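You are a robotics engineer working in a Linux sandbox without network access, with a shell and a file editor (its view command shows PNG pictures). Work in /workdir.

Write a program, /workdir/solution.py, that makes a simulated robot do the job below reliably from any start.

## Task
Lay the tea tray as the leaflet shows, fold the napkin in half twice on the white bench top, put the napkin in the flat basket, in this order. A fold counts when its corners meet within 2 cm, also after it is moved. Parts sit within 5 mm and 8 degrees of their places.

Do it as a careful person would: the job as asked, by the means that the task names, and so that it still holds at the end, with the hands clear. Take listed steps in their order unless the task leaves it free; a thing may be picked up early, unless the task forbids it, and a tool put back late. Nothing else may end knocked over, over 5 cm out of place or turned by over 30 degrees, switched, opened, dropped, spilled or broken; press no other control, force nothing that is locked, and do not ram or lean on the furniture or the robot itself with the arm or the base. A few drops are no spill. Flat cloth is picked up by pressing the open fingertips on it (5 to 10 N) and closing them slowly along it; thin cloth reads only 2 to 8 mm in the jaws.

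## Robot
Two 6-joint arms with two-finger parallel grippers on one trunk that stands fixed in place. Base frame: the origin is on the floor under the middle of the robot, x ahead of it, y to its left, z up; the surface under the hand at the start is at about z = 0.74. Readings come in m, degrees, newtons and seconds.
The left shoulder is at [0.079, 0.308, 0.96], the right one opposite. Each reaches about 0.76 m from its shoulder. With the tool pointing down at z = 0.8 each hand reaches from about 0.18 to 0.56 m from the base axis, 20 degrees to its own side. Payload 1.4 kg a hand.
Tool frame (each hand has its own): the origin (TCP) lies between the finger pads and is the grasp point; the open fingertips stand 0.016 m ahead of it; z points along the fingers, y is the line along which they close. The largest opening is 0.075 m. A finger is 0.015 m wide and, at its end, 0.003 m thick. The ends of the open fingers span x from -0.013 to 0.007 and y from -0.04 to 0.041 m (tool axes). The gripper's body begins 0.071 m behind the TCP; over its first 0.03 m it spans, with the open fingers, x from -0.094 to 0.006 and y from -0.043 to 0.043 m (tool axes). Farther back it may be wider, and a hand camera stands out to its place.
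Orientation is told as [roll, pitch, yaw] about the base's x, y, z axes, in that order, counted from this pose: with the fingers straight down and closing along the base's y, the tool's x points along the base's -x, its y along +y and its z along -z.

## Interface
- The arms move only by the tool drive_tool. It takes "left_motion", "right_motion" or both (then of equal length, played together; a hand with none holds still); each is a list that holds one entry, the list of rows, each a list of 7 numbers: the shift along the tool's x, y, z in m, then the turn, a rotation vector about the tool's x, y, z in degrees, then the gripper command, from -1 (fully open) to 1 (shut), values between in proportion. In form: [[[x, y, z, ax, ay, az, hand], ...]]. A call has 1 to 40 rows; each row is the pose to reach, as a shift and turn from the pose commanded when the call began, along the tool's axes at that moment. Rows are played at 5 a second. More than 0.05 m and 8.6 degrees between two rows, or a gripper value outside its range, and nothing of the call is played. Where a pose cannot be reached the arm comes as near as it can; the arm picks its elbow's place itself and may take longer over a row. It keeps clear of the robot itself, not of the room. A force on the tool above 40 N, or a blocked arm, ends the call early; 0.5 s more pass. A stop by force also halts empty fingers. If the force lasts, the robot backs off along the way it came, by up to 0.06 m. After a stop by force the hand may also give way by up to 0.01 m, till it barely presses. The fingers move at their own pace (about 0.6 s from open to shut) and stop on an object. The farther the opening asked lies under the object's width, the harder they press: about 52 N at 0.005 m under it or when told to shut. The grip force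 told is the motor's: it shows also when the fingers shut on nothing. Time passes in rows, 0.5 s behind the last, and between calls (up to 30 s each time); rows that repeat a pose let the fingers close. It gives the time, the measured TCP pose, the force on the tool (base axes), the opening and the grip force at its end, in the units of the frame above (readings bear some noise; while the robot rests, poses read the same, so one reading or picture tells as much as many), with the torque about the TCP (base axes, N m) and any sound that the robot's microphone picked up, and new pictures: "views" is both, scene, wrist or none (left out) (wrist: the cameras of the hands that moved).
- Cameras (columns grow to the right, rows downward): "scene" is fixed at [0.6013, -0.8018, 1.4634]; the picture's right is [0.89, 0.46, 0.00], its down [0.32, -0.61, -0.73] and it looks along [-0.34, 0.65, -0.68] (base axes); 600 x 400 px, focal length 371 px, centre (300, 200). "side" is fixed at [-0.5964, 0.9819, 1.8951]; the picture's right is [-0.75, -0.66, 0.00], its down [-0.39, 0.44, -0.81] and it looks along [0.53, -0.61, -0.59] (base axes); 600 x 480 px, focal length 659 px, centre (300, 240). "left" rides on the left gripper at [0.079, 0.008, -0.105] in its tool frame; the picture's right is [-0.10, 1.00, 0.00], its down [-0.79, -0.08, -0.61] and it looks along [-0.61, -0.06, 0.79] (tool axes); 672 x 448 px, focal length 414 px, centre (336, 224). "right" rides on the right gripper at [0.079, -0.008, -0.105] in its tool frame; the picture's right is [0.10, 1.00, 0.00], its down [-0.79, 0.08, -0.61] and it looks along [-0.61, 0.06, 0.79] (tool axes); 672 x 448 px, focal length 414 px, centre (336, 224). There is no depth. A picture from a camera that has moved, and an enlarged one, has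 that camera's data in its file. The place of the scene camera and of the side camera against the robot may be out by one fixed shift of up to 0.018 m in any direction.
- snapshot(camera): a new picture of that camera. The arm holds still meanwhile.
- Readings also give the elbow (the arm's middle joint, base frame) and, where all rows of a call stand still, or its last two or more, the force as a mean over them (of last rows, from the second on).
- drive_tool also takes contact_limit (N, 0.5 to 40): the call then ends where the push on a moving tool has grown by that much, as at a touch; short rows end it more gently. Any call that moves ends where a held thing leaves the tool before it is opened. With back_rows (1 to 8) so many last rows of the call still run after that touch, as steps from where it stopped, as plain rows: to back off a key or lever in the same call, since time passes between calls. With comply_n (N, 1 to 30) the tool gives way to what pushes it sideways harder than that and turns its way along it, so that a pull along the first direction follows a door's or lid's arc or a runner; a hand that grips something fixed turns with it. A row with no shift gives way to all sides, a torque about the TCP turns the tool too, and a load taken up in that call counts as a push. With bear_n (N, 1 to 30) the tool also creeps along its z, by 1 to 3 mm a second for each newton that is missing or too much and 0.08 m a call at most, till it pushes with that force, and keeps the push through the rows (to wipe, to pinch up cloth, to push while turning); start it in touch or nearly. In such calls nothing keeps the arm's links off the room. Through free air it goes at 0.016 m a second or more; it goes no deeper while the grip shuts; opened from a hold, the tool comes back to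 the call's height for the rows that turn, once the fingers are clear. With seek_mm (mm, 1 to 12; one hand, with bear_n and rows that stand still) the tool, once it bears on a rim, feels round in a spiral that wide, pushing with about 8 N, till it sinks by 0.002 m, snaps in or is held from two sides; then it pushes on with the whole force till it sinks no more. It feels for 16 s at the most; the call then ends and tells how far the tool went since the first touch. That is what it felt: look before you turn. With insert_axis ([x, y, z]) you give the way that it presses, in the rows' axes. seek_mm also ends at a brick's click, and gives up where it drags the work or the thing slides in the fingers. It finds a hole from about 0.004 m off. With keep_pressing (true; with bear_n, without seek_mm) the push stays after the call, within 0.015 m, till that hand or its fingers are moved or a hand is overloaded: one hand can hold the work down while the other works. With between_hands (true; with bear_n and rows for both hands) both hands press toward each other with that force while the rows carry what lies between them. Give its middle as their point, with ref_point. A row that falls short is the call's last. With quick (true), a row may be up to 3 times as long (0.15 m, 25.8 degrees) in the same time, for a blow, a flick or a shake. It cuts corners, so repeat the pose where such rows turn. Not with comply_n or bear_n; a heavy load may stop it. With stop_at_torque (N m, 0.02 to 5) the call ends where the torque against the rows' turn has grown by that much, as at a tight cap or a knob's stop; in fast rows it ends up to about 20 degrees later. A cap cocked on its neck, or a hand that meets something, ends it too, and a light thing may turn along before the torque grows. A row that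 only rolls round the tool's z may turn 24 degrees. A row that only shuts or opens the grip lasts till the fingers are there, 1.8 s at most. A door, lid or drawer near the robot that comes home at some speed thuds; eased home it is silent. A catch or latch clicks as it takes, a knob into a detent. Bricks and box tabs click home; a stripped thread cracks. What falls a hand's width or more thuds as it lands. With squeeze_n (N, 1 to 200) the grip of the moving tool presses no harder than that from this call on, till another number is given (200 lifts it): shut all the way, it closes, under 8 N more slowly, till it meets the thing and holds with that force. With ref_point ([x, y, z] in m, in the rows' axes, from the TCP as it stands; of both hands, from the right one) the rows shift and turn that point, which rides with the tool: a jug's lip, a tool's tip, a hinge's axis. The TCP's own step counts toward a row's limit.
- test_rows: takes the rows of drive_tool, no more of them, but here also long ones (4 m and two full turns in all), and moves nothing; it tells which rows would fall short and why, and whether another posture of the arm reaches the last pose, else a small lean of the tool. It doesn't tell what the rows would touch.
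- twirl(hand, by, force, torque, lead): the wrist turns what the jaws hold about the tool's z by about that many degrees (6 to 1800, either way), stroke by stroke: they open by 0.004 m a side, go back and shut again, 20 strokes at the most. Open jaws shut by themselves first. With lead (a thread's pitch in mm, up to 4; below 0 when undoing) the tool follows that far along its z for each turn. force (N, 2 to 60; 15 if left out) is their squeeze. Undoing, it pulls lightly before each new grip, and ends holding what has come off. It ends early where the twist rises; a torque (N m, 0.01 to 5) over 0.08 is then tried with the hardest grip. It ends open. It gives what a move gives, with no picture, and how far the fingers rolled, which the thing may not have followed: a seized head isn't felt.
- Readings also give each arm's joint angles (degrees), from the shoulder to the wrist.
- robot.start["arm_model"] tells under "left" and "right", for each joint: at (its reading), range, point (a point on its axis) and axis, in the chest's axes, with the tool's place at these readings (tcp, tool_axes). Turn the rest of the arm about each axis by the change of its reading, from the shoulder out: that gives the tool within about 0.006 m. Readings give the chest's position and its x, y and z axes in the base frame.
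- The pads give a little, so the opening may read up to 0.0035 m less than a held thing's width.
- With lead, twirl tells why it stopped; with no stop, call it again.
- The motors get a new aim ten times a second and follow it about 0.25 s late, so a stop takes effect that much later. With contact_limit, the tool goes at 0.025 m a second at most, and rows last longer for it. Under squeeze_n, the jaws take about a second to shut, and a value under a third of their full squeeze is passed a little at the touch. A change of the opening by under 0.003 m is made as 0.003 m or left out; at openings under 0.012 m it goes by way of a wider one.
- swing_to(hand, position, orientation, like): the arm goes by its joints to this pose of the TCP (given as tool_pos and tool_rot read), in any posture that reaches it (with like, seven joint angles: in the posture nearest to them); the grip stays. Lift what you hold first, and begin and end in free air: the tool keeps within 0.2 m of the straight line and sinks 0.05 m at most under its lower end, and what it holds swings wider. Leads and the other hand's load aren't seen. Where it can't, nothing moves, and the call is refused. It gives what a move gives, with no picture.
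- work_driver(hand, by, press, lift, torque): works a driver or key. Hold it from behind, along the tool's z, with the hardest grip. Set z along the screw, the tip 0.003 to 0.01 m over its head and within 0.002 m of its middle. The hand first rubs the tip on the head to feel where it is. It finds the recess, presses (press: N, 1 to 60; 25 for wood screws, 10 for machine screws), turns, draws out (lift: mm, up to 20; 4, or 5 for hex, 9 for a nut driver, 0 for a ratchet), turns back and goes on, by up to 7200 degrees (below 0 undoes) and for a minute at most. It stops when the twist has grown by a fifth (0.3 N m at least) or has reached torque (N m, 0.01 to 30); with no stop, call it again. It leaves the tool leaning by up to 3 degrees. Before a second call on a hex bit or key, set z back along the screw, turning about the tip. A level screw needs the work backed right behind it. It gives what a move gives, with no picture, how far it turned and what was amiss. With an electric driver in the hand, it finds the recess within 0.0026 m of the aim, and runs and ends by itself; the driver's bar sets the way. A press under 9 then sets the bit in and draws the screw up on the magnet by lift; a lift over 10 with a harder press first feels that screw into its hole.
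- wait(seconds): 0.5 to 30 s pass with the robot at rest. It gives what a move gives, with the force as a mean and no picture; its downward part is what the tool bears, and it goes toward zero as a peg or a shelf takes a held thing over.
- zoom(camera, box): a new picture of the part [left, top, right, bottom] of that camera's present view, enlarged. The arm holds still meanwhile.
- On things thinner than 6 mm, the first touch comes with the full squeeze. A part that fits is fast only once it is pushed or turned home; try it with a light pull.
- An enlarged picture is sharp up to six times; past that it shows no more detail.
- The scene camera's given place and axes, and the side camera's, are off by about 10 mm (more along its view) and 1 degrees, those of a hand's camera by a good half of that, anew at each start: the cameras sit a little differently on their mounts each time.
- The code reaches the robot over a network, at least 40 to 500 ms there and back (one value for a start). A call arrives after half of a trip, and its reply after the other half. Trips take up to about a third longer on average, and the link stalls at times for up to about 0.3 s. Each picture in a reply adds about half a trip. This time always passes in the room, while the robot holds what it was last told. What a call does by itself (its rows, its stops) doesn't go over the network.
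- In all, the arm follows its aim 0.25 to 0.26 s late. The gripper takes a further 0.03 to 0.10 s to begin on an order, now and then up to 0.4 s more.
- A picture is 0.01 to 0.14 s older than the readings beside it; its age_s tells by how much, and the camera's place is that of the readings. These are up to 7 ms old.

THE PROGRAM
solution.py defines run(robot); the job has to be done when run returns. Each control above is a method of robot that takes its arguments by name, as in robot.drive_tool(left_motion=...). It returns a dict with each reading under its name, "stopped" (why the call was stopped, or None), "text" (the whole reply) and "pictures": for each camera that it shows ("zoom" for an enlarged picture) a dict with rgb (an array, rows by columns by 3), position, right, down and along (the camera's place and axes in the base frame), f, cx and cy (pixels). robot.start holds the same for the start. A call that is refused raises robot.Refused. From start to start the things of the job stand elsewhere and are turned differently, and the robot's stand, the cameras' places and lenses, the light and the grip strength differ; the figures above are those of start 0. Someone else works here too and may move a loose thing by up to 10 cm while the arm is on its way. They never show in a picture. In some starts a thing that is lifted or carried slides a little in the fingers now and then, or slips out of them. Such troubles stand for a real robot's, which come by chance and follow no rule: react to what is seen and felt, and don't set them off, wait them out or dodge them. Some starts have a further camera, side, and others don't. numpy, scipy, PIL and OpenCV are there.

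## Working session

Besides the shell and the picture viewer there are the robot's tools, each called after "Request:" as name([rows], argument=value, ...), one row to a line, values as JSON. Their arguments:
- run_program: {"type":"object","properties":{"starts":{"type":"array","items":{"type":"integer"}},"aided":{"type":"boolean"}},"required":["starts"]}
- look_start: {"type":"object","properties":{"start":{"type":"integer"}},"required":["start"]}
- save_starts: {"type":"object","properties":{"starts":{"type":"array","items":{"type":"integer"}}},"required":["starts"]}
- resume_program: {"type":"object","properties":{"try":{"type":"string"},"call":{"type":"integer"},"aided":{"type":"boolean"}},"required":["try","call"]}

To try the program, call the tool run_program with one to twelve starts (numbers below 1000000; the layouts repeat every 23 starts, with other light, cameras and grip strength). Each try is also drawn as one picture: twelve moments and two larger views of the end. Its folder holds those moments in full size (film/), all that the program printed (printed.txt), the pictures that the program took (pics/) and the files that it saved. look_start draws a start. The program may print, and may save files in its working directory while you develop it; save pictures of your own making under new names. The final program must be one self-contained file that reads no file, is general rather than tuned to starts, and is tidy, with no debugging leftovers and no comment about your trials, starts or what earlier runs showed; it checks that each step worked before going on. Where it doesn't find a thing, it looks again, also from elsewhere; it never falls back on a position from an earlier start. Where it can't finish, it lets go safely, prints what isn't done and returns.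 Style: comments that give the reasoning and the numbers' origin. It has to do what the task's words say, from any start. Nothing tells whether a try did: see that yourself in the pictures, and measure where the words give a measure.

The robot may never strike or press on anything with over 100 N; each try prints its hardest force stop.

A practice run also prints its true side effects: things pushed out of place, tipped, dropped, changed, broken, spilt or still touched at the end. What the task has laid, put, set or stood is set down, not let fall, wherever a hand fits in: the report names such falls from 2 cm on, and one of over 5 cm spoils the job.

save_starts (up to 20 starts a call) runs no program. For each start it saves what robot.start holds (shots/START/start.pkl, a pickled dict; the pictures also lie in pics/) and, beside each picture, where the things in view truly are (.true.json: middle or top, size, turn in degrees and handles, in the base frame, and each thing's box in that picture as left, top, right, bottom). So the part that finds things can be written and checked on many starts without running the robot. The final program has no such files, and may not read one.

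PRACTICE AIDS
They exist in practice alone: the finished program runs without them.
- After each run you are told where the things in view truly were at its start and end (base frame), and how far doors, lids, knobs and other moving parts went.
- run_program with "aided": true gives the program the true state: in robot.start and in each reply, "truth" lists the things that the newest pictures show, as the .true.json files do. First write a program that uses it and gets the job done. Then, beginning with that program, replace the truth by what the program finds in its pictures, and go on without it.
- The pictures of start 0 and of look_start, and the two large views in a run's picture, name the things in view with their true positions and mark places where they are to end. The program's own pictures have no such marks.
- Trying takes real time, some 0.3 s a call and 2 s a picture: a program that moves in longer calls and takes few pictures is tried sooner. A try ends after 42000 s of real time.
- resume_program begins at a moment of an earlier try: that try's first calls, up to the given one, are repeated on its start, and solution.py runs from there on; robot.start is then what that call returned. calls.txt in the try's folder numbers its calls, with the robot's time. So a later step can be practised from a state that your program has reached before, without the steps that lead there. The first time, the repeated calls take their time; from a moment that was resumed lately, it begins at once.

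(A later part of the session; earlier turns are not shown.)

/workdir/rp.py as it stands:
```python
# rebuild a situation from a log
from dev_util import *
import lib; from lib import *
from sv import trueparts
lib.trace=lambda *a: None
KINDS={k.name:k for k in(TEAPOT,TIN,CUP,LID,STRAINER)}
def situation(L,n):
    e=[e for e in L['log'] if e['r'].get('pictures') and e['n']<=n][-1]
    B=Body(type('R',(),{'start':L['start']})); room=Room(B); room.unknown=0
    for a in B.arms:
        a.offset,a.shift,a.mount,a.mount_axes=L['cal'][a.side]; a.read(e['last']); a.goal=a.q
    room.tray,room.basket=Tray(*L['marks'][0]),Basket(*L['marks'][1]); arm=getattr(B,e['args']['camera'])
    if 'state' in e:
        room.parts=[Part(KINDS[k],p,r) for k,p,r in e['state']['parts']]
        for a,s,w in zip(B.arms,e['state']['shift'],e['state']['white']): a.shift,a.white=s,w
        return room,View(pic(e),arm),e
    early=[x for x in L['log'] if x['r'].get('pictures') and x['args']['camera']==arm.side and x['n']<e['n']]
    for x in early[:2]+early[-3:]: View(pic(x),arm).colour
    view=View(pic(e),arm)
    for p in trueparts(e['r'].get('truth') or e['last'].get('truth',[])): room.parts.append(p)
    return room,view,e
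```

```bash
cd /workdir; cat t103.py; for r in 040 041 042 043; do ls -d runs/${r}_* | wc -l; done; python3 t103.py 040 2>&1 | cut -c1-170 | head -60
```

```text
import glob,re,sys,numpy as np
for run in sys.argv[1:]:
  for d in sorted(glob.glob(f'runs/{run}_start*')):
    print('==',d)
    for l in open(d+'/trace.txt'):
        w=l.split()
        if len(w)>1 and w[1] in('VAR','packet','gripped','entry','in','dragged','drawn2','lifted','GAVE','cycle','released','pulled','grip2') : print('  ',l.strip()[:130])
12
3
12
12
== runs/040_start100
   79 packet [3,0,-2] [0,-2,-1] [-5,5,0] [3,-3,2] at [13,155,3] MAX 11 74.9 75.1 152
   90 gripped [2,0,-2] [-3,-2,-2] [-9,5,-1] [10,-2,4] at [5,131,3] MAX 20 74.9 2.5
   99 packet [0,-1,-2] [-4,-3,-2] [-7,6,-1] [12,-3,4] at [21,154,3] MAX 21 74.9 74.5 151
   111 gripped [0,-1,-1] [-5,-3,-1] [-9,5,0] [13,-2,3] at [15,151,2] MAX 23 74.9 2.5
   120 packet [1,-1,-1] [-6,-3,-1] [-9,5,-1] [14,-1,3] at [19,154,2] MAX 24 74.9 75.1 154
   133 gripped [2,-1,-1] [-6,-3,-1] [-11,5,-1] [14,-1,3] at [14,151,2] MAX 25 74.9 2.5
   136 entry [-1,-2,-1] [-4,5,-1] [4,11,-1] [1,-14,3] at [60,248,2] MAX 25 74.9 2.5
   139 in [-3,4,-1] [-4,4,0] [4,9,0] [3,-17,2] at [59,74,6] MAX 26 74.9 2.5
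== runs/040_start101
   76 packet [3,-5,-1] [-4,-4,-1] [-4,8,-1] [5,1,2] at [10,158,2] MAX 14 75.0 75.0 153
   88 gripped [3,-5,-1] [-4,-4,-1] [-4,8,-1] [5,1,2] at [1,161,2] MAX 14 75.0 0.0
   97 packet [3,-5,-1] [-5,-4,-1] [-3,8,-1] [5,2,2] at [12,159,2] MAX 14 75.0 75.0 152
   111 gripped [3,-5,-1] [-5,-4,-1] [-3,8,-1] [5,2,2] at [-4,163,2] MAX 14 75.0 0.0
   120 packet [3,-5,-1] [-4,-5,-1] [-4,8,-1] [5,2,2] at [12,158,2] MAX 14 75.0 75.0 151
   131 GAVE UP the right hand has not got hold of the napkin ['run2499', 'run2535', 'stow2409', 'take_crease2117', 'check_cloth2053']
== runs/040_start102
   80 packet [5,-4,-1] [-1,-5,0] [-4,10,-1] [0,0,2] at [14,160,2] MAX 16 75.0 74.7 150
   90 gripped [0,-5,-1] [-6,-5,-1] [-9,8,-1] [15,2,3] at [2,159,2] MAX 25 75.0 2.7
   98 packet [-2,-3,-1] [-6,-5,-1] [-8,7,-1] [16,1,3] at [17,162,2] MAX 24 75.0 74.4 158
   110 gripped [-2,-2,-1] [-6,-2,-1] [-10,4,0] [18,-1,2] at [10,149,2] MAX 28 75.0 2.1
   118 packet [-1,4,-1] [-6,3,-1] [-8,-1,0] [15,-7,3] at [21,154,2] MAX 24 75.0 75.0 174
   128 gripped [-4,4,-1] [-8,3,-1] [-11,-1,0] [23,-5,2] at [23,153,2] MAX 33 75.0 1.8
   131 entry [4,3,-1] [4,7,-1] [-1,11,0] [-8,-22,2] at [94,244,2] MAX 33 75.0 1.8
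   134 in [2,7,-5] [1,7,3] [-4,7,12] [2,-22,-11] at [75,82,19] MAX 37 75.0 1.8
== runs/040_start103
   76 packet [1,-3,-1] [-4,-2,0] [-2,6,0] [5,-1,2] at [12,154,2] MAX 10 74.9 74.9 149
   88 gripped [1,0,-2] [-3,2,-1] [-4,4,1] [6,-6,2] at [9,155,3] MAX 13 74.9 2.7
   96 packet [1,2,-1] [-4,3,0] [-5,2,0] [8,-7,2] at [16,154,2] MAX 16 74.9 74.9 167
   108 gripped [-2,3,-2] [-7,4,-1] [-6,1,1] [15,-7,2] at [11,152,3] MAX 24 74.9 2.0
   118 packet [-3,2,-1] [-7,3,0] [-8,1,0] [18,-6,2] at [26,147,2] MAX 27 74.9 74.9 170
   132 gripped [-3,2,-1] [-8,3,0] [-9,0,0] [20,-5,2] at [21,147,2] MAX 30 74.9 2.0
   135 entry [2,4,-1] [4,8,0] [0,9,0] [-7,-21,2] at [76,242,2] MAX 31 74.9 2.0
   138 in [1,6,-3] [1,6,6] [-3,7,9] [2,-18,-13] at [49,87,23] MAX 33 74.9 2.0
== runs/040_start104
   77 packet [4,-5,-1] [1,-3,0] [-7,6,0] [2,2,2] at [13,162,2] MAX 15 75.1 75.1 152
   92 gripped [4,-1,-1] [-2,-1,0] [-11,5,0] [9,-3,2] at [9,154,2] MAX 21 75.1 2.5
   101 packet [3,-1,-1] [-2,-1,0] [-11,6,0] [10,-4,2] at [14,156,2] MAX 22 75.1 75.1 150
   113 gripped [2,-1,-1] [-3,-1,0] [-11,5,0] [12,-4,2] at [11,153,2] MAX 25 75.1 2.3
   122 packet [1,-1,-1] [-4,-1,0] [-12,5,0] [14,-3,2] at [15,155,2] MAX 27 75.1 74.9 153
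   133 gripped [2,-2,-1] [-4,-1,0] [-11,5,0] [14,-2,2] at [11,155,2] MAX 26 75.1 2.3
   136 entry [-1,-1,-1] [-1,4,0] [3,11,0] [-1,-14,2] at [69,249,2] MAX 26 75.1 2.3
   139 in [-3,3,-2] [-3,5,-1] [4,10,0] [2,-17,2] at [63,75,7] MAX 27 75.1 2.3
== runs/040_start106
   78 packet [5,2,-1] [2,0,-1] [-8,2,-1] [0,-4,2] at [9,156,2] MAX 13 74.9 74.6 147
   92 gripped [2,1,-1] [-1,-1,-1] [-7,5,0] [6,-4,2] at [8,154,2] MAX 16 74.9 2.6
   101 packet [0,-3,-1] [-3,-4,-1] [-4,8,-1] [7,-1,2] at [18,159,2] MAX 15 74.9 74.6 149
   114 gripped [-1,-3,-1] [-4,-4,-1] [-6,8,-1] [10,-1,2] at [11,154,2] MAX 18 74.9 2.6
   123 packet [-1,-4,-1] [-5,-5,-1] [-7,8,-1] [13,1,2] at [20,167,2] MAX 21 74.9 74.9 140
   134 gripped [-1,0,-1] [-4,-1,-1] [-7,5,0] [12,-3,2] at [18,162,2] MAX 20 74.9 3.0
   137 entry [0,1,-1] [-1,4,-1] [4,7,0] [-3,-12,3] at [198,192,2] MAX 20 74.9 2.6
   140 in [2,2,-1] [1,4,-1] [1,7,0] [-4,-12,3] at [90,50,6] MAX 19 74.9 2.6
== runs/040_start107
   77 packet [5,-5,-1] [-4,0,-1] [-5,8,-1] [3,-3,2] at [14,156,2] MAX 16 75.0 75.0 162
   89 gripped [2,-3,-1] [-7,0,0] [-7,5,0] [11,-1,2] at [15,154,2] MAX 19 75.0 2.2
   97 packet [0,-3,-1] [-7,0,0] [-6,5,0] [12,-2,2] at [19,156,2] MAX 19 75.0 75.0 166
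   106 gripped [-1,-1,-1] [-7,2,0] [-5,3,0] [13,-3,2] at [20,154,2] MAX 20 75.0 2.3
   117 packet [-1,-1,-1] [-8,1,0] [-4,3,0] [13,-3,2] at [17,155,2] MAX 20 75.0 75.0 161
   130 gripped [-2,-1,-2] [-9,1,-1] [-5,3,-1] [16,-3,3] at [13,153,3] MAX 25 75.0 2.3
   133 entry [0,3,-1] [1,9,0] [3,4,0] [-5,-16,2] at [83,244,2] MAX 25 75.0 2.3
```

```bash
cd /workdir; cat t104.py; python3 t104.py 044 043 2>&1 | cut -c1-200 | head -40; cat t105.py
```

```text
import glob,sys,re
from rp import *
out=[]
for run in sys.argv[1:]:
  for d in sorted(glob.glob(f'runs/{run}_start*')):
    try: L=loadlog(d[5:])
    except Exception: continue
    log=L['log']
    idx=[i for i,e in enumerate(log) if e['args'].get('squeeze_n')==30 and 'left_motion' in e['args'] and 'right_motion' in e['args']]
    if not idx or 'cal' not in L: continue
    i=idx[0]; j=next(k for k in range(i,len(log)) if log[k]['args'].get('squeeze_n')==200)
    B=Body(type('R',(),{'start':L['start']}))
    for a in B.arms: a.offset,a.shift,a.mount,a.mount_axes=L['cal'][a.side]
    st=[e for e in log[:j+6] if 'state' in e]
    if st:
        nxt=[e for e in log[j:] if 'state' in e]
        for a,s in zip(B.arms,nxt[0]['state']['shift']): a.shift=s
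    def C(e):
        T=[t for t in e['r'].get('truth',[]) if t['name']=='napkin']; return np.array(T[0]['own_corners'])[[2,1,0,3]] if T else None
    c0,c1=C(log[i-1]),C(log[j])
    if c0 is None or c1 is None: continue
    left,right=(c0[2]+c0[3])/2,(c0[0]+c0[1])/2; line=Sheet((left+right)/2,heading(right-left)+np.pi/2)
    D=line.local(c1)-line.local(c0)
    s=f"{d[5:].replace('_start','/'):8s} y={line.origin[1]:5.2f} x={line.origin[0]:4.2f}"
    for a,(far,near) in zip(B.arms,((3,2),(0,1))):
        a.read(log[i-1]['last']); t0=line.local(a.tips()); R=a.pose()[1]; f0=a.force.copy(); lean0=np.degrees(np.arcsin(R[:,2]@line.v)); tilt=np.degrees(np.arcsin(R[:,2]@line.u)); sp=np.sign(R[:,0]@line.u)
        a.read(log[j]['last']); t1=line.local(a.tips()); lean1=np.degrees(np.arcsin(a.pose()[1][:,2]@line.v))
        s+=f" | {a.side[0]} tilt{tilt:4.0f} s{sp:2.0f} at{t0[0]:5.0f},{t0[1]:3.0f} d{(t1-t0)[0]:3.0f},{(t1-t0)[1]:3.0f} ln{lean0:4.1f},{lean1:4.1f} F{f0[2]:3.0f} in far{-D[far,1]:3.0f} near{D[near,1]:3.0f} g{a.gap*1e3:3.1f}"+(' **' if abs(D[far,1]+D[near,1])>14 else '   ')
    print(s,j-i)
044/230  y=-0.15 x=0.38 | l tilt  32 s-1 at -118,  0 d  1, -2 ln 0.4, 0.1 F 12 in far 31 near 44 g2.1    | r tilt  -1 s 1 at  125, -1 d  1, -3 ln 0.2,-0.6 F 12 in far 24 near 22 g2.0    1
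044/232  y= 0.05 x=0.45 | l tilt   8 s-1 at -123, -3 d -1,  1 ln-0.3,-0.1 F 11 in far 28 near 19 g2.0    | r tilt -16 s 1 at  128, -1 d -0,  0 ln-0.1,-0.2 F 10 in far 23 near 24 g2.0    1
044/235  y=-0.05 x=0.42 | l tilt   8 s-1 at -124,  2 d -0, -1 ln-0.1,-0.5 F 12 in far 31 near 21 g1.9    | r tilt  -0 s 1 at  125, -4 d  0, -0 ln-0.5,-0.5 F 11 in far 25 near 21 g1.9    1
044/236  y= 0.10 x=0.36 | l tilt   8 s-1 at -127, -3 d  0,  2 ln-0.7,-0.3 F 11 in far 27 near 22 g1.8    | r tilt  -8 s 1 at  124, -1 d  0, -1 ln-0.3,-0.3 F 10 in far 22 near 24 g1.8    2
044/239  y=-0.15 x=0.38 | l tilt   8 s-1 at -119,  2 d -1,  2 ln-0.4,-0.2 F 10 in far 29 near 20 g2.0    | r tilt  -1 s 1 at  129,  2 d -0, -2 ln-0.3,-0.6 F 10 in far 24 near 22 g2.0    2
044/242  y=-0.11 x=0.36 | l tilt  24 s-1 at -123,  0 d  2, -3 ln 0.1,-0.4 F 11 in far 16 near 44 g3.2 ** | r tilt  -1 s 1 at  123, -2 d  1, -2 ln-0.1,-0.7 F 11 in far 24 near 24 g1.6    1
044/248  y=-0.16 x=0.41 | l tilt  16 s-1 at -120,  1 d  1, -0 ln-0.1,-0.4 F 12 in far 30 near 52 g2.0 ** | r tilt  -0 s 1 at  126,  2 d  0, -1 ln-0.0,-0.4 F 11 in far 25 near 22 g2.0    1
044/250  y=-0.14 x=0.45 | l tilt  16 s-1 at -117,  0 d  1,  1 ln-0.5,-0.3 F 11 in far 27 near 20 g1.9    | r tilt  -0 s 1 at  128, -1 d  0, -3 ln-0.5,-0.7 F 11 in far 25 near 20 g2.0    3
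044/251  y=-0.04 x=0.41 | l tilt   8 s-1 at -124,  0 d -0,  0 ln-0.4,-0.4 F 10 in far 25 near 24 g2.0    | r tilt  -0 s 1 at  125, -2 d  0, -2 ln-0.2,-0.4 F 11 in far 23 near 21 g2.0    1
043/100  y= 0.00 x=0.38 | l tilt  24 s-1 at -126,  2 d  0, -4 ln 0.4,-0.6 F 11 in far 26 near 26 g2.0    | r tilt  -8 s 1 at  114,  2 d -2,  1 ln-0.5,-0.5 F 10 in far 37 near 22 g2.0 ** 1
043/101  y=-0.15 x=0.38 | l tilt  32 s-1 at -121,  3 d  1,  2 ln-0.3,-0.1 F 12 in far 16 near 31 g1.8 ** | r tilt  -0 s 1 at  117, -2 d  1, -0 ln-0.4,-0.6 F 10 in far 25 near 21 g1.8    1
043/102  y= 0.00 x=0.38 | l tilt  16 s-1 at -122,  2 d -0, -1 ln-0.7,-0.9 F 10 in far 21 near 29 g1.8    | r tilt  -0 s 1 at  124, -2 d  1, -1 ln-0.4,-0.6 F 11 in far 21 near 25 g1.8    1
043/103  y= 0.00 x=0.38 | l tilt  24 s-1 at -129,  2 d -0, -2 ln 0.1,-0.5 F 11 in far 23 near 28 g2.0    | r tilt  -0 s 1 at  114,  2 d  0, -1 ln-0.5,-0.6 F 10 in far 22 near 24 g2.0    1
043/104  y=-0.11 x=0.36 | l tilt  33 s-1 at -121,  3 d -0, -4 ln 0.0,-1.0 F 10 in far 22 near 24 g1.8    | r tilt  -0 s 1 at  118, -1 d  1, -1 ln-0.0,-0.3 F 10 in far 26 near 20 g1.8    2
043/106  y=-0.05 x=0.36 | l tilt  33 s-1 at -117,  2 d -0, -1 ln 0.3, 0.1 F 10 in far 29 near 20 g1.7    | r tilt  -0 s 1 at  122,  1 d  1, -1 ln-0.3,-0.5 F 12 in far 23 near 23 g1.7    3
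043/107  y= 0.05 x=0.48 | l tilt  16 s-1 at -116,  1 d -0, -0 ln-0.4,-0.4 F 11 in far 25 near 23 g1.8    | r tilt   0 s 1 at  128,  1 d  0, -2 ln-0.4,-0.6 F 10 in far 21 near 26 g2.0    2
043/108  y=-0.05 x=0.38 | l tilt   8 s-1 at -123,  1 d -1, -2 ln-0.4,-0.8 F 12 in far 24 near 27 g1.9    | r tilt  -0 s 1 at  119, -4 d  0, -1 ln-0.2,-0.5 F 11 in far 24 near 23 g1.8    1
043/109  y=-0.14 x=0.38 | l tilt  33 s-1 at -116,  0 d -0, -1 ln-0.3,-0.7 F 11 in far 27 near 20 g1.9    | r tilt  -0 s 1 at  119, -3 d  1,  0 ln-0.5,-0.5 F 12 in far 25 near 21 g1.9    2
043/111  y=-0.06 x=0.45 | l tilt  32 s-1 at -122,  1 d  1,  6 ln-0.1, 0.9 F 12 in far 14 near 37 g1.9 ** | r tilt  -0 s 1 at  118, -3 d  1, -1 ln-0.3,-0.5 F 11 in far 25 near 21 g1.9    2
043/112  y=-0.14 x=0.45 | l tilt  33 s-1 at -119, -1 d -1, -1 ln 0.1,-0.1 F 10 in far 25 near 21 g2.1    | r tilt  -0 s 1 at  119,  1 d  1, -2 ln-0.1,-0.7 F 10 in far 23 near 22 g1.9    2
043/21   y=-0.04 x=0.41 | l tilt  16 s-1 at -122,  1 d  1, -1 ln-0.3,-0.7 F 10 in far 25 near 26 g2.0    | r tilt   0 s 1 at  121,  1 d  1, -2 ln-0.5,-0.7 F 11 in far 21 near 25 g1.8    1
from t95 import *
for run,(x,y,w) in {'044_start230':(.3,-.012,16),'044_start242':(.3,-.01,24),'044_start248':(.34,-.034,16),'044_start250':(.3,0,16)}.items():
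    room=at_fold(run); cloth=room.cloth; square=cloth.squared(0.); planner=Planner(room)
    left, right = cloth.middle_of_side(-square.u), cloth.middle_of_side(square.u)
    line, half = Sheet((left + right) / 2, heading(right - left) + np.pi / 2), apart(left, right) * 500 - 26
    strip=Sheet(np.array([x,y,BENCH]),rad(w)); arm=room.body.left
    print(run,line.origin.round(3),'tray',room.tray.place.round(3))
    for tilt,side in product((0,8,16,32),(1,-1)):
        st=first_stations(arm,line,half,strip,tilt,90*side*arm.sign)
        print('  ',tilt,side,[round(float(planner.arrange([[s]]).cost),1) for s in st])
        if tilt==0:
            for s in (st[0],st[1],st[-3],st[-1]):
                q=s.pinch.posture(); print('        ',None if q is None else (np.degrees(q).round(),round(planner.gauges[arm](q,s.gap),3)))
```

```bash
cd /workdir; cat src/*.py > lib.py; cat t95.py; time python3 t105.py 2>&1 | cut -c1-150 | grep -v "^         " | head -40; cat t71.py
```

```text
from rp import *
import sys,time
lib.probe=lambda *a:None
def at_fold(run,k=0):
    L=loadlog(run); T=[l.split() for l in open(f'runs/{run}/trace.txt')]
    t=[t for t in T if len(t)>1 and t[1]=='CLOTH'][k]; n=int(t[0])
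    es=[e for e in L['log'][:n] if e['r'].get('pictures')][-(3 if k==0 else 2):]
    sits=[situation(L,e['n']) for e in es]; room=sits[-1][0]
    room.tray,room.basket=[c(*m) for c,m in zip((Tray,Basket),es[-1]['state']['marks'])]
    room.cloth=Cloth(room,[s[1] for s in sits],BENCH+(.001 if k==0 else .005))
    room.leaflet=Leaflet.search([situation(L,e['n'])[1] for e in L['log'][:60] if e['r'].get('pictures')])
    return room
if __name__=='__main__':
  for run in sys.argv[1:]:
    room=at_fold(run); cloth=room.cloth; square=cloth.squared(0.); planner=Planner(room)
    print(run,'tray',room.tray.place.round(3),round(np.degrees(room.tray.yaw)),'basket',room.basket.place.round(3),'leaflet',room.leaflet.__dict__)
    left, right = cloth.middle_of_side(-square.u), cloth.middle_of_side(square.u)
    line, half = Sheet((left + right) / 2, heading(right - left) + np.pi / 2), apart(left, right) * 500 - 30
    print(line.origin.round(3),half,[(p.kind.name,p.place[:2].round(2).tolist()) for p in room.parts])
    for x,y,w in((.30,.0,16),(.30,.04,8),(.34,0,16)):
      strip=Sheet(np.array([x,y,BENCH]),rad(w)); print('strip',x,y,w,'free',free_space(room,strip,(0,305),(0,235)).round(3),'pick',round(plan_near_pick(planner,strip,np.inf).cost,1))
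      for arm in room.body.arms:
        for tilt,side in product((0,16,32),(1,-1)):
            st=first_stations(arm,line,half,strip,tilt,90*side*arm.sign)
            print('  ',arm.side,tilt,side,[round(planner.arrange([[s]]).cost,1) for s in st])
044_start230 [ 0.378 -0.152  0.74 ] tray [0.307 0.223 0.752]
   0 1 [0.0, 2.2, 7.4, 5.4, 5.1, 3.6, 0.0, 0.0, 0.0, 0.0]
   0 -1 [inf, inf, inf, inf, inf, inf, inf, inf, inf, inf]
   8 1 [0.0, 1.8, 5.1, 3.8, 3.6, 1.8, 0.0, 0.0, 0.0, 0.0]
   8 -1 [inf, inf, inf, inf, inf, inf, inf, inf, inf, inf]
   16 1 [0.0, 0.0, 3.6, 3.1, 1.8, 0.0, 0.0, 0.0, 0.0, 0.0]
   16 -1 [inf, inf, inf, inf, inf, inf, inf, inf, inf, inf]
   32 1 [1.5, 0.0, 0.7, 0.0, 0.0, 0.0, 0.0, 0.0, 0.0, 1.0]
   32 -1 [inf, inf, inf, inf, inf, inf, inf, inf, inf, inf]
044_start242 [ 0.363 -0.11   0.74 ] tray [0.364 0.238 0.752]
   0 1 [0.0, 1.7, 5.4, 5.1, 4.2, 2.2, 0.0, 0.0, 0.0, 0.0]
   0 -1 [inf, inf, inf, inf, inf, inf, inf, inf, inf, inf]
   8 1 [0.0, 0.0, 3.6, 3.6, 2.2, 0.0, 0.0, 0.0, 0.0, 0.0]
   8 -1 [inf, inf, inf, inf, inf, inf, inf, inf, inf, inf]
   16 1 [0.0, 0.0, 1.8, 1.8, 0.8, 0.0, 0.0, 0.0, 0.0, 0.0]
   16 -1 [inf, inf, inf, inf, inf, inf, inf, inf, inf, inf]
   32 1 [inf, 0.0, 0.0, 0.0, 0.0, 0.0, 0.0, 0.0, 0.0, 0.0]
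   32 -1 [inf, inf, inf, inf, inf, inf, inf, inf, inf, inf]
044_start248 [ 0.413 -0.161  0.74 ] tray [0.352 0.151 0.752]
   0 1 [0.0, 1.8, inf, inf, 6.3, 4.0, 0.1, 0.0, 0.0, 0.0]
   0 -1 [inf, inf, inf, inf, inf, inf, inf, inf, inf, inf]
   8 1 [0.0, 0.9, 5.1, 5.1, 4.1, 2.0, 0.0, 0.0, 0.0, 0.0]
   8 -1 [inf, inf, inf, inf, inf, inf, inf, inf, inf, inf]
   16 1 [2.0, 0.0, 3.6, 3.6, 3.4, 0.4, 0.0, 0.0, 0.0, 0.7]
   16 -1 [inf, inf, inf, inf, inf, inf, inf, inf, inf, inf]
   32 1 [inf, 0.0, 1.8, 0.8, 0.0, 0.0, 0.0, 0.0, 2.6, inf]
   32 -1 [inf, inf, inf, inf, inf, inf, inf, inf, inf, inf]
044_start250 [ 0.452 -0.147  0.74 ] tray [0.319 0.146 0.752]
   0 1 [inf, 3.6, 5.4, 5.1, 4.8, 2.5, 0.0, 0.0, 0.0, 0.0]
   0 -1 [inf, inf, inf, inf, inf, inf, inf, inf, inf, inf]
   8 1 [1.9, 3.0, 3.9, 3.6, 3.6, 1.6, 0.0, 0.0, 0.0, 0.0]
   8 -1 [inf, inf, inf, inf, inf, inf, inf, inf, inf, inf]
   16 1 [0.0, 1.8, 3.6, 2.0, 1.8, 0.0, 0.0, 0.0, 0.0, 1.7]
   16 -1 [inf, inf, inf, inf, inf, inf, inf, inf, inf, inf]
   32 1 [0.0, 0.0, 0.1, 0.0, 0.0, 0.0, 0.0, 0.0, 2.2, inf]
   32 -1 [inf, inf, inf, inf, inf, inf, inf, inf, inf, inf]
# planner over laid rooms
import sys,time; from fake import *
exec(open('exp/cals.py').read())
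def trace(*a): print(*[np.round(x,3) if isinstance(x,np.ndarray) else x for x in a[1:]],end=' | ')
import lib; lib.trace=trace; lib.probe=lambda *a:None
src=open('t45.py').read(); exec(src[src.index('def laid_room'):src.index('if __name__')])
BY={int(k)%23:k for k in CALS}
for n in map(int,sys.argv[1].split(',')):
    room,C=laid_room(n,BY.get(n,'100')); t0=time.time(); print(n,end=' '); planner=Planner(room)
    left,right=(C[0]+C[3])/2,(C[1]+C[2])/2; line,half=Sheet((left+right)/2,heading(right-left)+np.pi/2),126
    try:
        strip=strip_spot(planner,line,half); print('crowd %.1f pick %.1f %.1f f1 %.1f'%(crowding(room,(0,305),(0,235),strip),plan_pick(planner,strip).cost,plan_pick(planner,strip.moved(-12,-5)).cost,plan_first_fold(planner,line,half,strip).cost),'%ds'%(time.time()-t0),end=' ')
    except Trouble as e: print('NO STRIP',end=' ')
    t0=time.time()
    try:
        spot=lay_spot(room); print('lay %.1f stow %.1f detour %.1f'%(plan_lay(planner,spot).cost,plan_stow(planner,spot).cost,detour(room,spot)),'%ds'%(time.time()-t0),end='')
    except Trouble as e: print('NO SPOT',end='')
    print(flush=True)
real	0m22.615s
user	0m21.703s
sys	0m0.628s
```

```bash
cd /workdir; python3 t106.py 043 044 2>&1 | cut -c1-190 | head -30; grep -n "BASKET_HALF\s*=\|BASKET_RIM\|BASKET_FLOOR" src/*.py | head
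```

```text
043/100  strip 1-2  11  -5 4-3  15  -3 | cornererr  -7   2 hang43 v -14 z  -6 mv 145 mz 308| lowerr   0  -6 | 1-2  -2   0 4-3  20  -4 off   8   2 max  20 centred  20 outl  20
043/101  strip 1-2  -1   3 4-3   1  -5 | cornererr  -3  -5 hang43 v -10 z   4 mv 152 mz 302| lowerr   1  -1 | 1-2   4   1 4-3   3  -7 off   3   7 max  12 centred   8 outl   8
043/102  strip 1-2   4   3 4-3   5  -4 | cornererr  -1  -1 hang43 v -16 z   7 mv 150 mz 308| lowerr  -1  -4 | 1-2   5   1 4-3   5  -9 off  -5   3 max  12 centred  10 outl  10
043/103  strip 1-2   2   1 4-3   3  -6 | cornererr  -4   0 hang43 v -13 z   1 mv 146 mz 312| lowerr  -2  -2 | 1-2   8  -3 4-3  10  -7 off  -2   3 max  14 centred  12 outl  12
043/104  strip 1-2   2   2 4-3   3  -4 | cornererr  -2   0 hang43 v -10 z   1 mv 152 mz 310| lowerr   1  -4 | 1-2   4   0 4-3   7  -8 off  -3   0 max  11 centred  11 outl  11
043/106  strip 1-2   2   3 4-3   3  -6 | cornererr  -3   4 hang43 v -12 z  -1 mv 144 mz 316| lowerr   5  -2 | 1-2   2  -1 4-3   8  -9 off   0  -1 max  12 centred  12 outl  12
043/107  strip 1-2   1   6 4-3   2  -7 | cornererr  -3  -5 hang43 v -11 z   2 mv 156 mz 307| lowerr  -4  -2 | 1-2  16   3 4-3   9  -6 off  -5   4 max  19 centred  16 outl  16
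043/108  strip 1-2   4   1 4-3   5  -3 | cornererr  -4  -2 hang43 v -11 z  -1 mv 152 mz 312| lowerr   2  -1 | 1-2   3  -2 4-3   8  -8 off   0   4 max  11 centred  11 outl  11
043/109  strip 1-2   1   1 4-3   4  -5 | cornererr  -1  -2 hang43 v -12 z   3 mv 149 mz 300| lowerr   4   0 | 1-2   6  -2 4-3   9  -8 off   1   4 max  12 centred  12 outl  12
043/111  strip 1-2   1   2 4-3   3  -3 | cornererr  -3  -1 hang43 v -10 z   0 mv 148 mz 311| lowerr  -3  -4 | 1-2  10   1 4-3   7  -8 off  -7  -4 max  16 centred  11 outl  11
043/112  strip 1-2   2   0 4-3   5  -3 | cornererr  -4   1 hang43 v -11 z   1 mv 142 mz 314| lowerr   5  -4 | 1-2  -1  -3 4-3   7 -10 off   1  -4 max  12 centred  12 outl  12
043/21   strip 1-2   3   2 4-3   4  -5 | cornererr  -1   0 hang43 v -12 z  -1 mv 145 mz 310| lowerr   0  -3 | 1-2   5   0 4-3   8  -5 off   0   2 max   9 centred   9 outl   9
044/230  strip 1-2  16   3 4-3  17  11 | cornererr  -2   4 hang43 v   5 z -11 mv 154 mz 314| lowerr  -3   4 | 1-2  -9  12 4-3  23  12 off   1   2 max  26 centred  26 outl  26
044/232  strip 1-2   2   3 4-3   3  -7 | cornererr -11   2 hang43 v -18 z   8 mv 156 mz 304| lowerr  -4   8 | 1-2  -1  11 4-3   1 -15 off   7  13 max  27 centred  15 outl  15
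044/235  strip 1-2   3   2 4-3   2 -11 | cornererr  -9   5 hang43 v -11 z   0 mv 148 mz 311| lowerr  -9   7 | 1-2  10   1 4-3  12  -7 off -10  -3 max  21 centred  14 outl  14
044/236  strip 1-2   2   3 4-3   2  -8 | cornererr -11   4 hang43 v -14 z  -1 mv 150 mz 318| lowerr -10   5 | 1-2   9   0 4-3  10 -10 off  -2   4 max  15 centred  14 outl  14
044/239  strip 1-2   0   2 4-3   1 -12 | cornererr  -7   6 hang43 v  -9 z   5 mv 150 mz 298| lowerr  -1   7 | 1-2   1   1 4-3   3  -9 off   9   7 max  14 centred   9 outl   9
044/250  strip 1-2   1   2 4-3   4  -9 | cornererr  -4   1 hang43 v -13 z   4 mv 150 mz 302| lowerr   0   4 | 1-2   5  -2 4-3   7  -8 off  -1   8 max  15 centred  11 outl  11
src/35_calibrate.py:17:BASKET_HALF, BASKET_FLOOR, BASKET_RIM = 0.0955, BENCH + 0.004, BENCH + 0.028
src/35_calibrate.py:205:        points[:, 2] = BASKET_RIM - BENCH - 0.004 * (outward @ seen.place > BASKET_HALF)
src/50_room.py:71:                   in ((self.tray, TRAY_HALF, TRAY_RIM), (self.basket, BASKET_HALF, BASKET_RIM)) if thing]
```

```bash
cd /workdir; for d in runs/044_start{230,232,235,236,239,242,248,250,251}; do echo $d; awk '/ flat /{f=1} f&&/flat|unmoved/{print "   "$0; n++} n>=3{exit}' $d/trace.txt | cut -c1-150; done; head -c 600 exp/cals.py; ls -la caldata*.pkl; grep -l "cals.py" t*.py cal*.py
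```

```text
runs/044_start230
   309 flat [149,154,1] [145,-150,1] [-158,-151,2] [-153,152,1] 75.0 74.6 124
   313 unmoved 306 0.006 [-6.,-6.,0.] 0.002
   314 unmoved 436 0.001 [0.,0.,0.] 0.0009
runs/044_start232
   442 flat [152,153,1] [146,-152,1] [-156,-152,2] [-150,152,1] 74.9 74.9 125
   446 unmoved 438 0.008 [-3.,-8.,0.] 0.0009
   447 unmoved 403 0.001 [-1.,1.,0.] 0.0003
runs/044_start235
   469 flat [151,151,1] [147,-152,1] [-154,-155,2] [-152,149,1] 75.1 75.1 125
   473 unmoved 424 0.008 [-6.,-8.,0.] 0.0016
   474 unmoved 424 0.002 [-2.,2.,0.] 0.0008
runs/044_start236
   454 flat [155,150,1] [149,-153,1] [-152,-154,2] [-147,149,1] 74.9 74.9 126
   458 unmoved 437 0.011 [-6.,-11.,0.] 0.0008
   459 unmoved 421 0.002 [-3.,0.,0.] 0.0006
runs/044_start239
   326 flat [151,153,1] [146,-151,1] [-157,-151,2] [-151,152,1] 75.0 74.6 125
   330 unmoved 414 0.007 [-3.,-7.,0.] 0.0009
   331 unmoved 411 0.002 [2.,-2.,0.] 0.0008
runs/044_start242
   410 flat [152,154,1] [148,-150,1] [-154,-151,2] [-150,153,1] 75.0 75.0 125
   414 unmoved 360 0.009 [-5.,-9.,0.] 0.0016
   415 unmoved 419 0.001 [0.,1.,0.] 0.001
runs/044_start248
   439 flat [149,150,1] [143,-154,1] [-159,-153,2] [-153,150,1] 75.0 74.5 124
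   443 unmoved 346 0.007 [-5.,-7.,0.] 0.0014
   444 unmoved 493 0.002 [-1.,2.,0.] 0.0008
runs/044_start250
   307 flat [146,152,1] [142,-150,1] [-159,-153,2] [-155,151,1] 74.6 75.0 123
   311 unmoved 322 0.003 [-4.,-2.,0.] 0.0011
   312 unmoved 428 0.002 [0.,1.,0.] 0.0011
runs/044_start251
   414 flat [149,152,1] [147,-152,1] [-155,-155,2] [-153,148,1] 75.0 74.8 125
   418 unmoved 429 0.007 [-4.,-7.,0.] 0.0021
   419 unmoved 439 0.002 [-3.,2.,0.] 0.0012
CALS={'100': {'left': [[1.7e-05, -0.007327, -0.000502, -0.035335, -0.002178, 0.033354], [-0.010157, 0.001778, 0.000989], [0.07763, 0.006831, -0.110652], [-0.514737, -0.550389, 1.590464]], 'right': [[-0.002298, -0.013883, 0.010166, 0.013935, -0.022783, 0.030121], [0.007458, -0.002355, -0.00433], [0.080503, -0.009368, -0.10361], [-0.542121, -0.49041, 1.411438]], 'marks': [[0.32022, 0.42244, 4.94334], [0.3009, -0.31864, -0.03425]]}, '101': {'left': [[3e-05, -0.004366, 2.2e-05, -0.015201, 0.02342, 0.062297], [-0.005288, -0.001201, 0.001969], [0.08093, 0.005921, -0.106758], [-0.499296, -0.536396, 1-rw-r--r-- 1 agent agent  60838 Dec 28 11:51 caldata.pkl
-rw-r--r-- 1 agent agent 192739 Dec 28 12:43 caldata2.pkl
t58.py
t6.py
t66.py
t70.py
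t71.py
t72.py
t73.py
t77.py
t91.py
```

```bash
cd /workdir; python3 t104.py 041 042 2>&1 | cut -c1-200 | sed 's/ln[^F]*F/F/g' ; python3 t106.py 041 042 | cut -c1-170; for d in runs/043_start10{0,1,2,3} runs/042_start20{7,8,9}; do awk '/ flat /{f=1} f&&/flat|unmoved/{print "   "$0; n++} n>=3{exit}' $d/trace.txt | cut -c1-150; done
```

```text
042/207  y=-0.15 x=0.38 | l tilt  32 s-1 at -113,  0 d  0, -1 F 12 in far 27 near 20 g1.6    | r tilt  -0 s 1 at  125, -1 d  1, -1 F 12 in far 24 near 23 g1.6    2
042/209  y= 0.05 x=0.45 | l tilt   8 s-1 at -112, -3 d  0,  1 F 11 in far 29 near 23 g1.8    | r tilt -16 s 1 at  136, -1 d -0,  1 F 11 in far 25 near 22 g2.0    1
042/210  y=-0.05 x=0.38 | l tilt  16 s-1 at -117, -3 d -0,  0 F 11 in far 27 near 22 g1.9    | r tilt  -0 s 1 at  122, -5 d  1, -3 F 12 in far 23 near 25 g1.9    1
042/211  y=-0.08 x=0.32 | l tilt  16 s-1 at -119,  1 d -0, -1 F 10 in far 22 near 27 g1.9    | r tilt  -1 s 1 at  121, -3 d  0, -1 F 12 in far 19 near 27 g1.9    1
042/212  y=-0.05 x=0.42 | l tilt  16 s-1 at -118,  2 d  0, -1 F 10 in far 25 near 25 g1.9    | r tilt  -0 s 1 at  123, -2 d  0, -1 F 12 in far 24 near 23 g1.9    1
042/225  y=-0.16 x=0.41 | l tilt   8 s-1 at -115,  1 d -1,  0 F 11 in far 24 near 26 g2.0    | r tilt  -0 s 1 at  124,  3 d -0, -1 F 12 in far 25 near 23 g1.8    2
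042/207  strip 1-2   1   4 4-3   2  -8 | cornererr   0  -6 hang43 v -11 z   3 mv 156 mz 304| lowerr   1  -5 | 1-2   6   0 4-3   8 -10 off  -8   6 max  19 centred  13 outl
042/209  strip 1-2   2   1 4-3   3  -8 | cornererr  -3   2 hang43 v -10 z  -2 mv 147 mz 317| lowerr   1  -2 | 1-2   3  -1 4-3   6 -11 off  -7  -1 max  13 centred  13 outl
042/210  strip 1-2   4   1 4-3   4  -5 | cornererr  -2  -1 hang43 v -12 z   1 mv 149 mz 308| lowerr   0  -3 | 1-2   3   1 4-3   9  -7 off   1   7 max  11 centred  11 outl
042/211  strip 1-2  -1   4 4-3   1  -8 | cornererr  -3  -3 hang43 v -15 z   5 mv 152 mz 306| lowerr  -3  -6 | 1-2   8   2 4-3  10 -12 off  -2   6 max  16 centred  16 outl
042/212  strip 1-2   2   3 4-3   3  -6 | cornererr   0  -6 hang43 v  -7 z   7 mv 152 mz 298| lowerr   1  -2 | 1-2   0   3 4-3   4  -9 off   2   9 max  15 centred  10 outl
   9 flat [160,149,1] [153,-155,1] [-150,-152,2] [-142,151,1] 75.1 75.1 121
   13 unmoved 381 [8.246,9.,9.849]
   14 unmoved 323 [1.,2.,3.]
   9 flat [155,152,1] [152,-152,1] [-151,-154,2] [-147,149,1] 75.0 75.0 121
   13 unmoved 356 [6.,6.,7.]
   14 unmoved 224 [2.,2.,2.]
   11 flat [151,153,1] [149,-151,1] [-154,-154,2] [-151,149,1] 75.0 75.0 123
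   15 unmoved 366 [6.,6.083,7.]
   16 unmoved 408 [7.,10.,11.]
   9 flat [161,149,1] [154,-155,1] [-149,-154,2] [-141,149,1] 74.9 74.9 122
   13 unmoved 366 [9.,11.,12.]
   14 unmoved 233 [3.,3.34,5.]
   321 flat [148,153,1] [143,-151,1] [-160,-152,2] [-154,152,1] 75.2 74.8 120
   325 unmoved 312 [6.,6.,7.]
   326 unmoved 399 [1.414,2.,2.]
   410 flat [142,154,1] [136,-150,1] [-166,-151,2] [-160,154,1] 75.0 75.0 123
   414 unmoved 410 [2.,3.,5.]
   415 unmoved 404 [14.,14.318,15.]
```

```bash
cd /workdir; ls runs/043_start100 old | head -30; f=$(ls runs/043_start100/*.py 2>/dev/null | head -1); echo $f; grep -h "unmoved" runs/044_start*/trace.txt | awk '{print $3,$4,$5}' | tr '\n' ';' | cut -c1-1500
```

```text
old:
src_037
src_040
src_042
src_043

runs/043_start100:
calls.txt
film
film.png
log.pkl
pics
printed.txt
solution.py
trace.txt
runs/043_start100/solution.py
306 0.006 [-6.,-6.,0.];436 0.001 [0.,0.,0.];219 0.005 [-4.,4.,0.];345 0.01 [-6.,3.,0.];438 0.008 [-3.,-8.,0.];403 0.001 [-1.,1.,0.];260 0.004 [-3.,3.,0.];479 0.002 [0.,0.,0.];424 0.008 [-6.,-8.,0.];424 0.002 [-2.,2.,0.];250 0.008 [-3.,8.,0.];403 0.008 [-1.,-1.,0.];475 0.004 [1.,-2.,0.];389 0.006 [3.,0.,0.];380 0.006 [-1.,-4.,0.];437 0.011 [-6.,-11.,0.];421 0.002 [-3.,0.,0.];247 0.006 [-6.,4.,0.];441 0.003 [0.,-2.,0.];395 0.004 [2.,-5.,0.];434 0.003 [0.,-2.,0.];430 0.002 [0.,-3.,0.];414 0.007 [-3.,-7.,0.];411 0.002 [2.,-2.,0.];256 0.005 [-5.,4.,0.];496 0.003 [2.,-3.,0.];360 0.009 [-5.,-9.,0.];419 0.001 [0.,1.,0.];346 0.007 [-5.,-7.,0.];493 0.002 [-1.,2.,0.];184 0.004 [-1.,5.,0.];322 0.003 [-4.,-2.,0.];428 0.002 [0.,1.,0.];244 0.005 [-3.,5.,0.];503 0.003 [-1.,-1.,0.];429 0.007 [-4.,-7.,0.];439 0.002 [-3.,2.,0.];191 0.004 [-5.,1.,0.];288 0.009 [-3.,6.,0.];242 0.005 [-6.,0.,0.];
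```

```bash
cd /workdir; mkdir -p old/src_044; cp src/*.py old/src_044/; diff old/src_043/85_folds.py src/85_folds.py | grep -v '^---' | cut -c1-175 | grep -n "HANGING\|FIN_CORNER\|(1[0-9][0-9], \|((\|strip.pinch(left\|half\|LOWER" | head -40; diff old/src_043/82_pinch.py src/82_pinch.py | grep -A14 "pinch_up\|def tie" | grep '^<' | head
```

```text
12:>         sheet = min((Sheet(np.array([xs[index[0]], ys[index[1]] + nudge, BENCH]), ways[index[2]]) for nudge in (0, -0.007, 0.007)), key=price)
19:<     line, half = Sheet((left + right) / 2, heading(right - left) + np.pi / 2).moved(-5, 0), apart(left, right) * 500 - 30 - 4 * attempt
21:>     line, half = Sheet((left + right) / 2, heading(right - left) + np.pi / 2), apart(left, right) * 500 - 26 - 4 * attempt
29:< HANGING = {'left': ((122, 0, -90, 25, 0, -100), ((), (-10, 10, 20, 30), (12, 24), (-15,))),
30:> HANGING = {'left': ((130, 0, -90, 25, 0, -100), ((), (-10, 10, 20, 30), (12, 24), (-15,))),
33:> PICK_LEEWAYS = [(0, ((10, -10, -20), (8, -6), (), ()), ((20,), (10, -10), (), ())),
34:>                 (5, ((10, 20), (8,), (10, 20, 30), ()), ((20, -20, 40), (10, -10, -20), (), ()))]
38:<     crease = Station(strip.pinch(right, 19, 14, 1, 0, 20, -10, -90), ((10, -10, -20), (8, -6), (), ()), CREASE_GAP, partial(crease_company, CREASE_GAP))
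40:<     grip = Station(corner.shifted(-corner.axes @ BITE), ((20,), (10, -10), (), ()), FIN_GAP, fin_company)
41:<     rise = [Station(strip.pinch(left, 37, 128, 72, -90, 30, 0, -120), ((), (10, 20), (12, 24), ())),
42:>     rise = [Station(strip.pinch(left, 34, 136, 72, -90, 30, 0, -120), ((), (10, 20), (12, 24), ())),
55:< FOLD_BACK = [((114, 122, 130, -86, 32, 0, -97), (114, 17, 127, 0, 55, 0, 0)),
56:<              ((72, 122, 92, -82, 42, 0, -94), (76, 17, 93, 0, 52, 0, -38)),
57:<              ((40, 122, 51, -77, 50, 0, -91), (45, 17, 56, 0, 48, 0, -68)),
58:<              ((19, 122, 20, -75, 55, 0, -90), (24, 17, 28, 0, 45, 0, -85))]
59:> FOLD_BACK = [((111, 130, 130, -86, 32, 0, -97), (114, 17, 127, 0, 55, 0, 0)),
60:>              ((69, 130, 92, -82, 42, 0, -94), (76, 17, 93, 0, 52, 0, -38)),
61:>              ((37, 130, 51, -77, 50, 0, -91), (45, 17, 56, 0, 48, 0, -68)),
62:>              ((16, 130, 20, -75, 55, 0, -90), (24, 17, 28, 0, 45, 0, -85))]
64:< LOWER_CORNER = (0, 138)
65:> LOWER_CORNER = (-3, 146)
<     """Press open fingertips on flat cloth and close them along it, which raises a ridge between them."""
```

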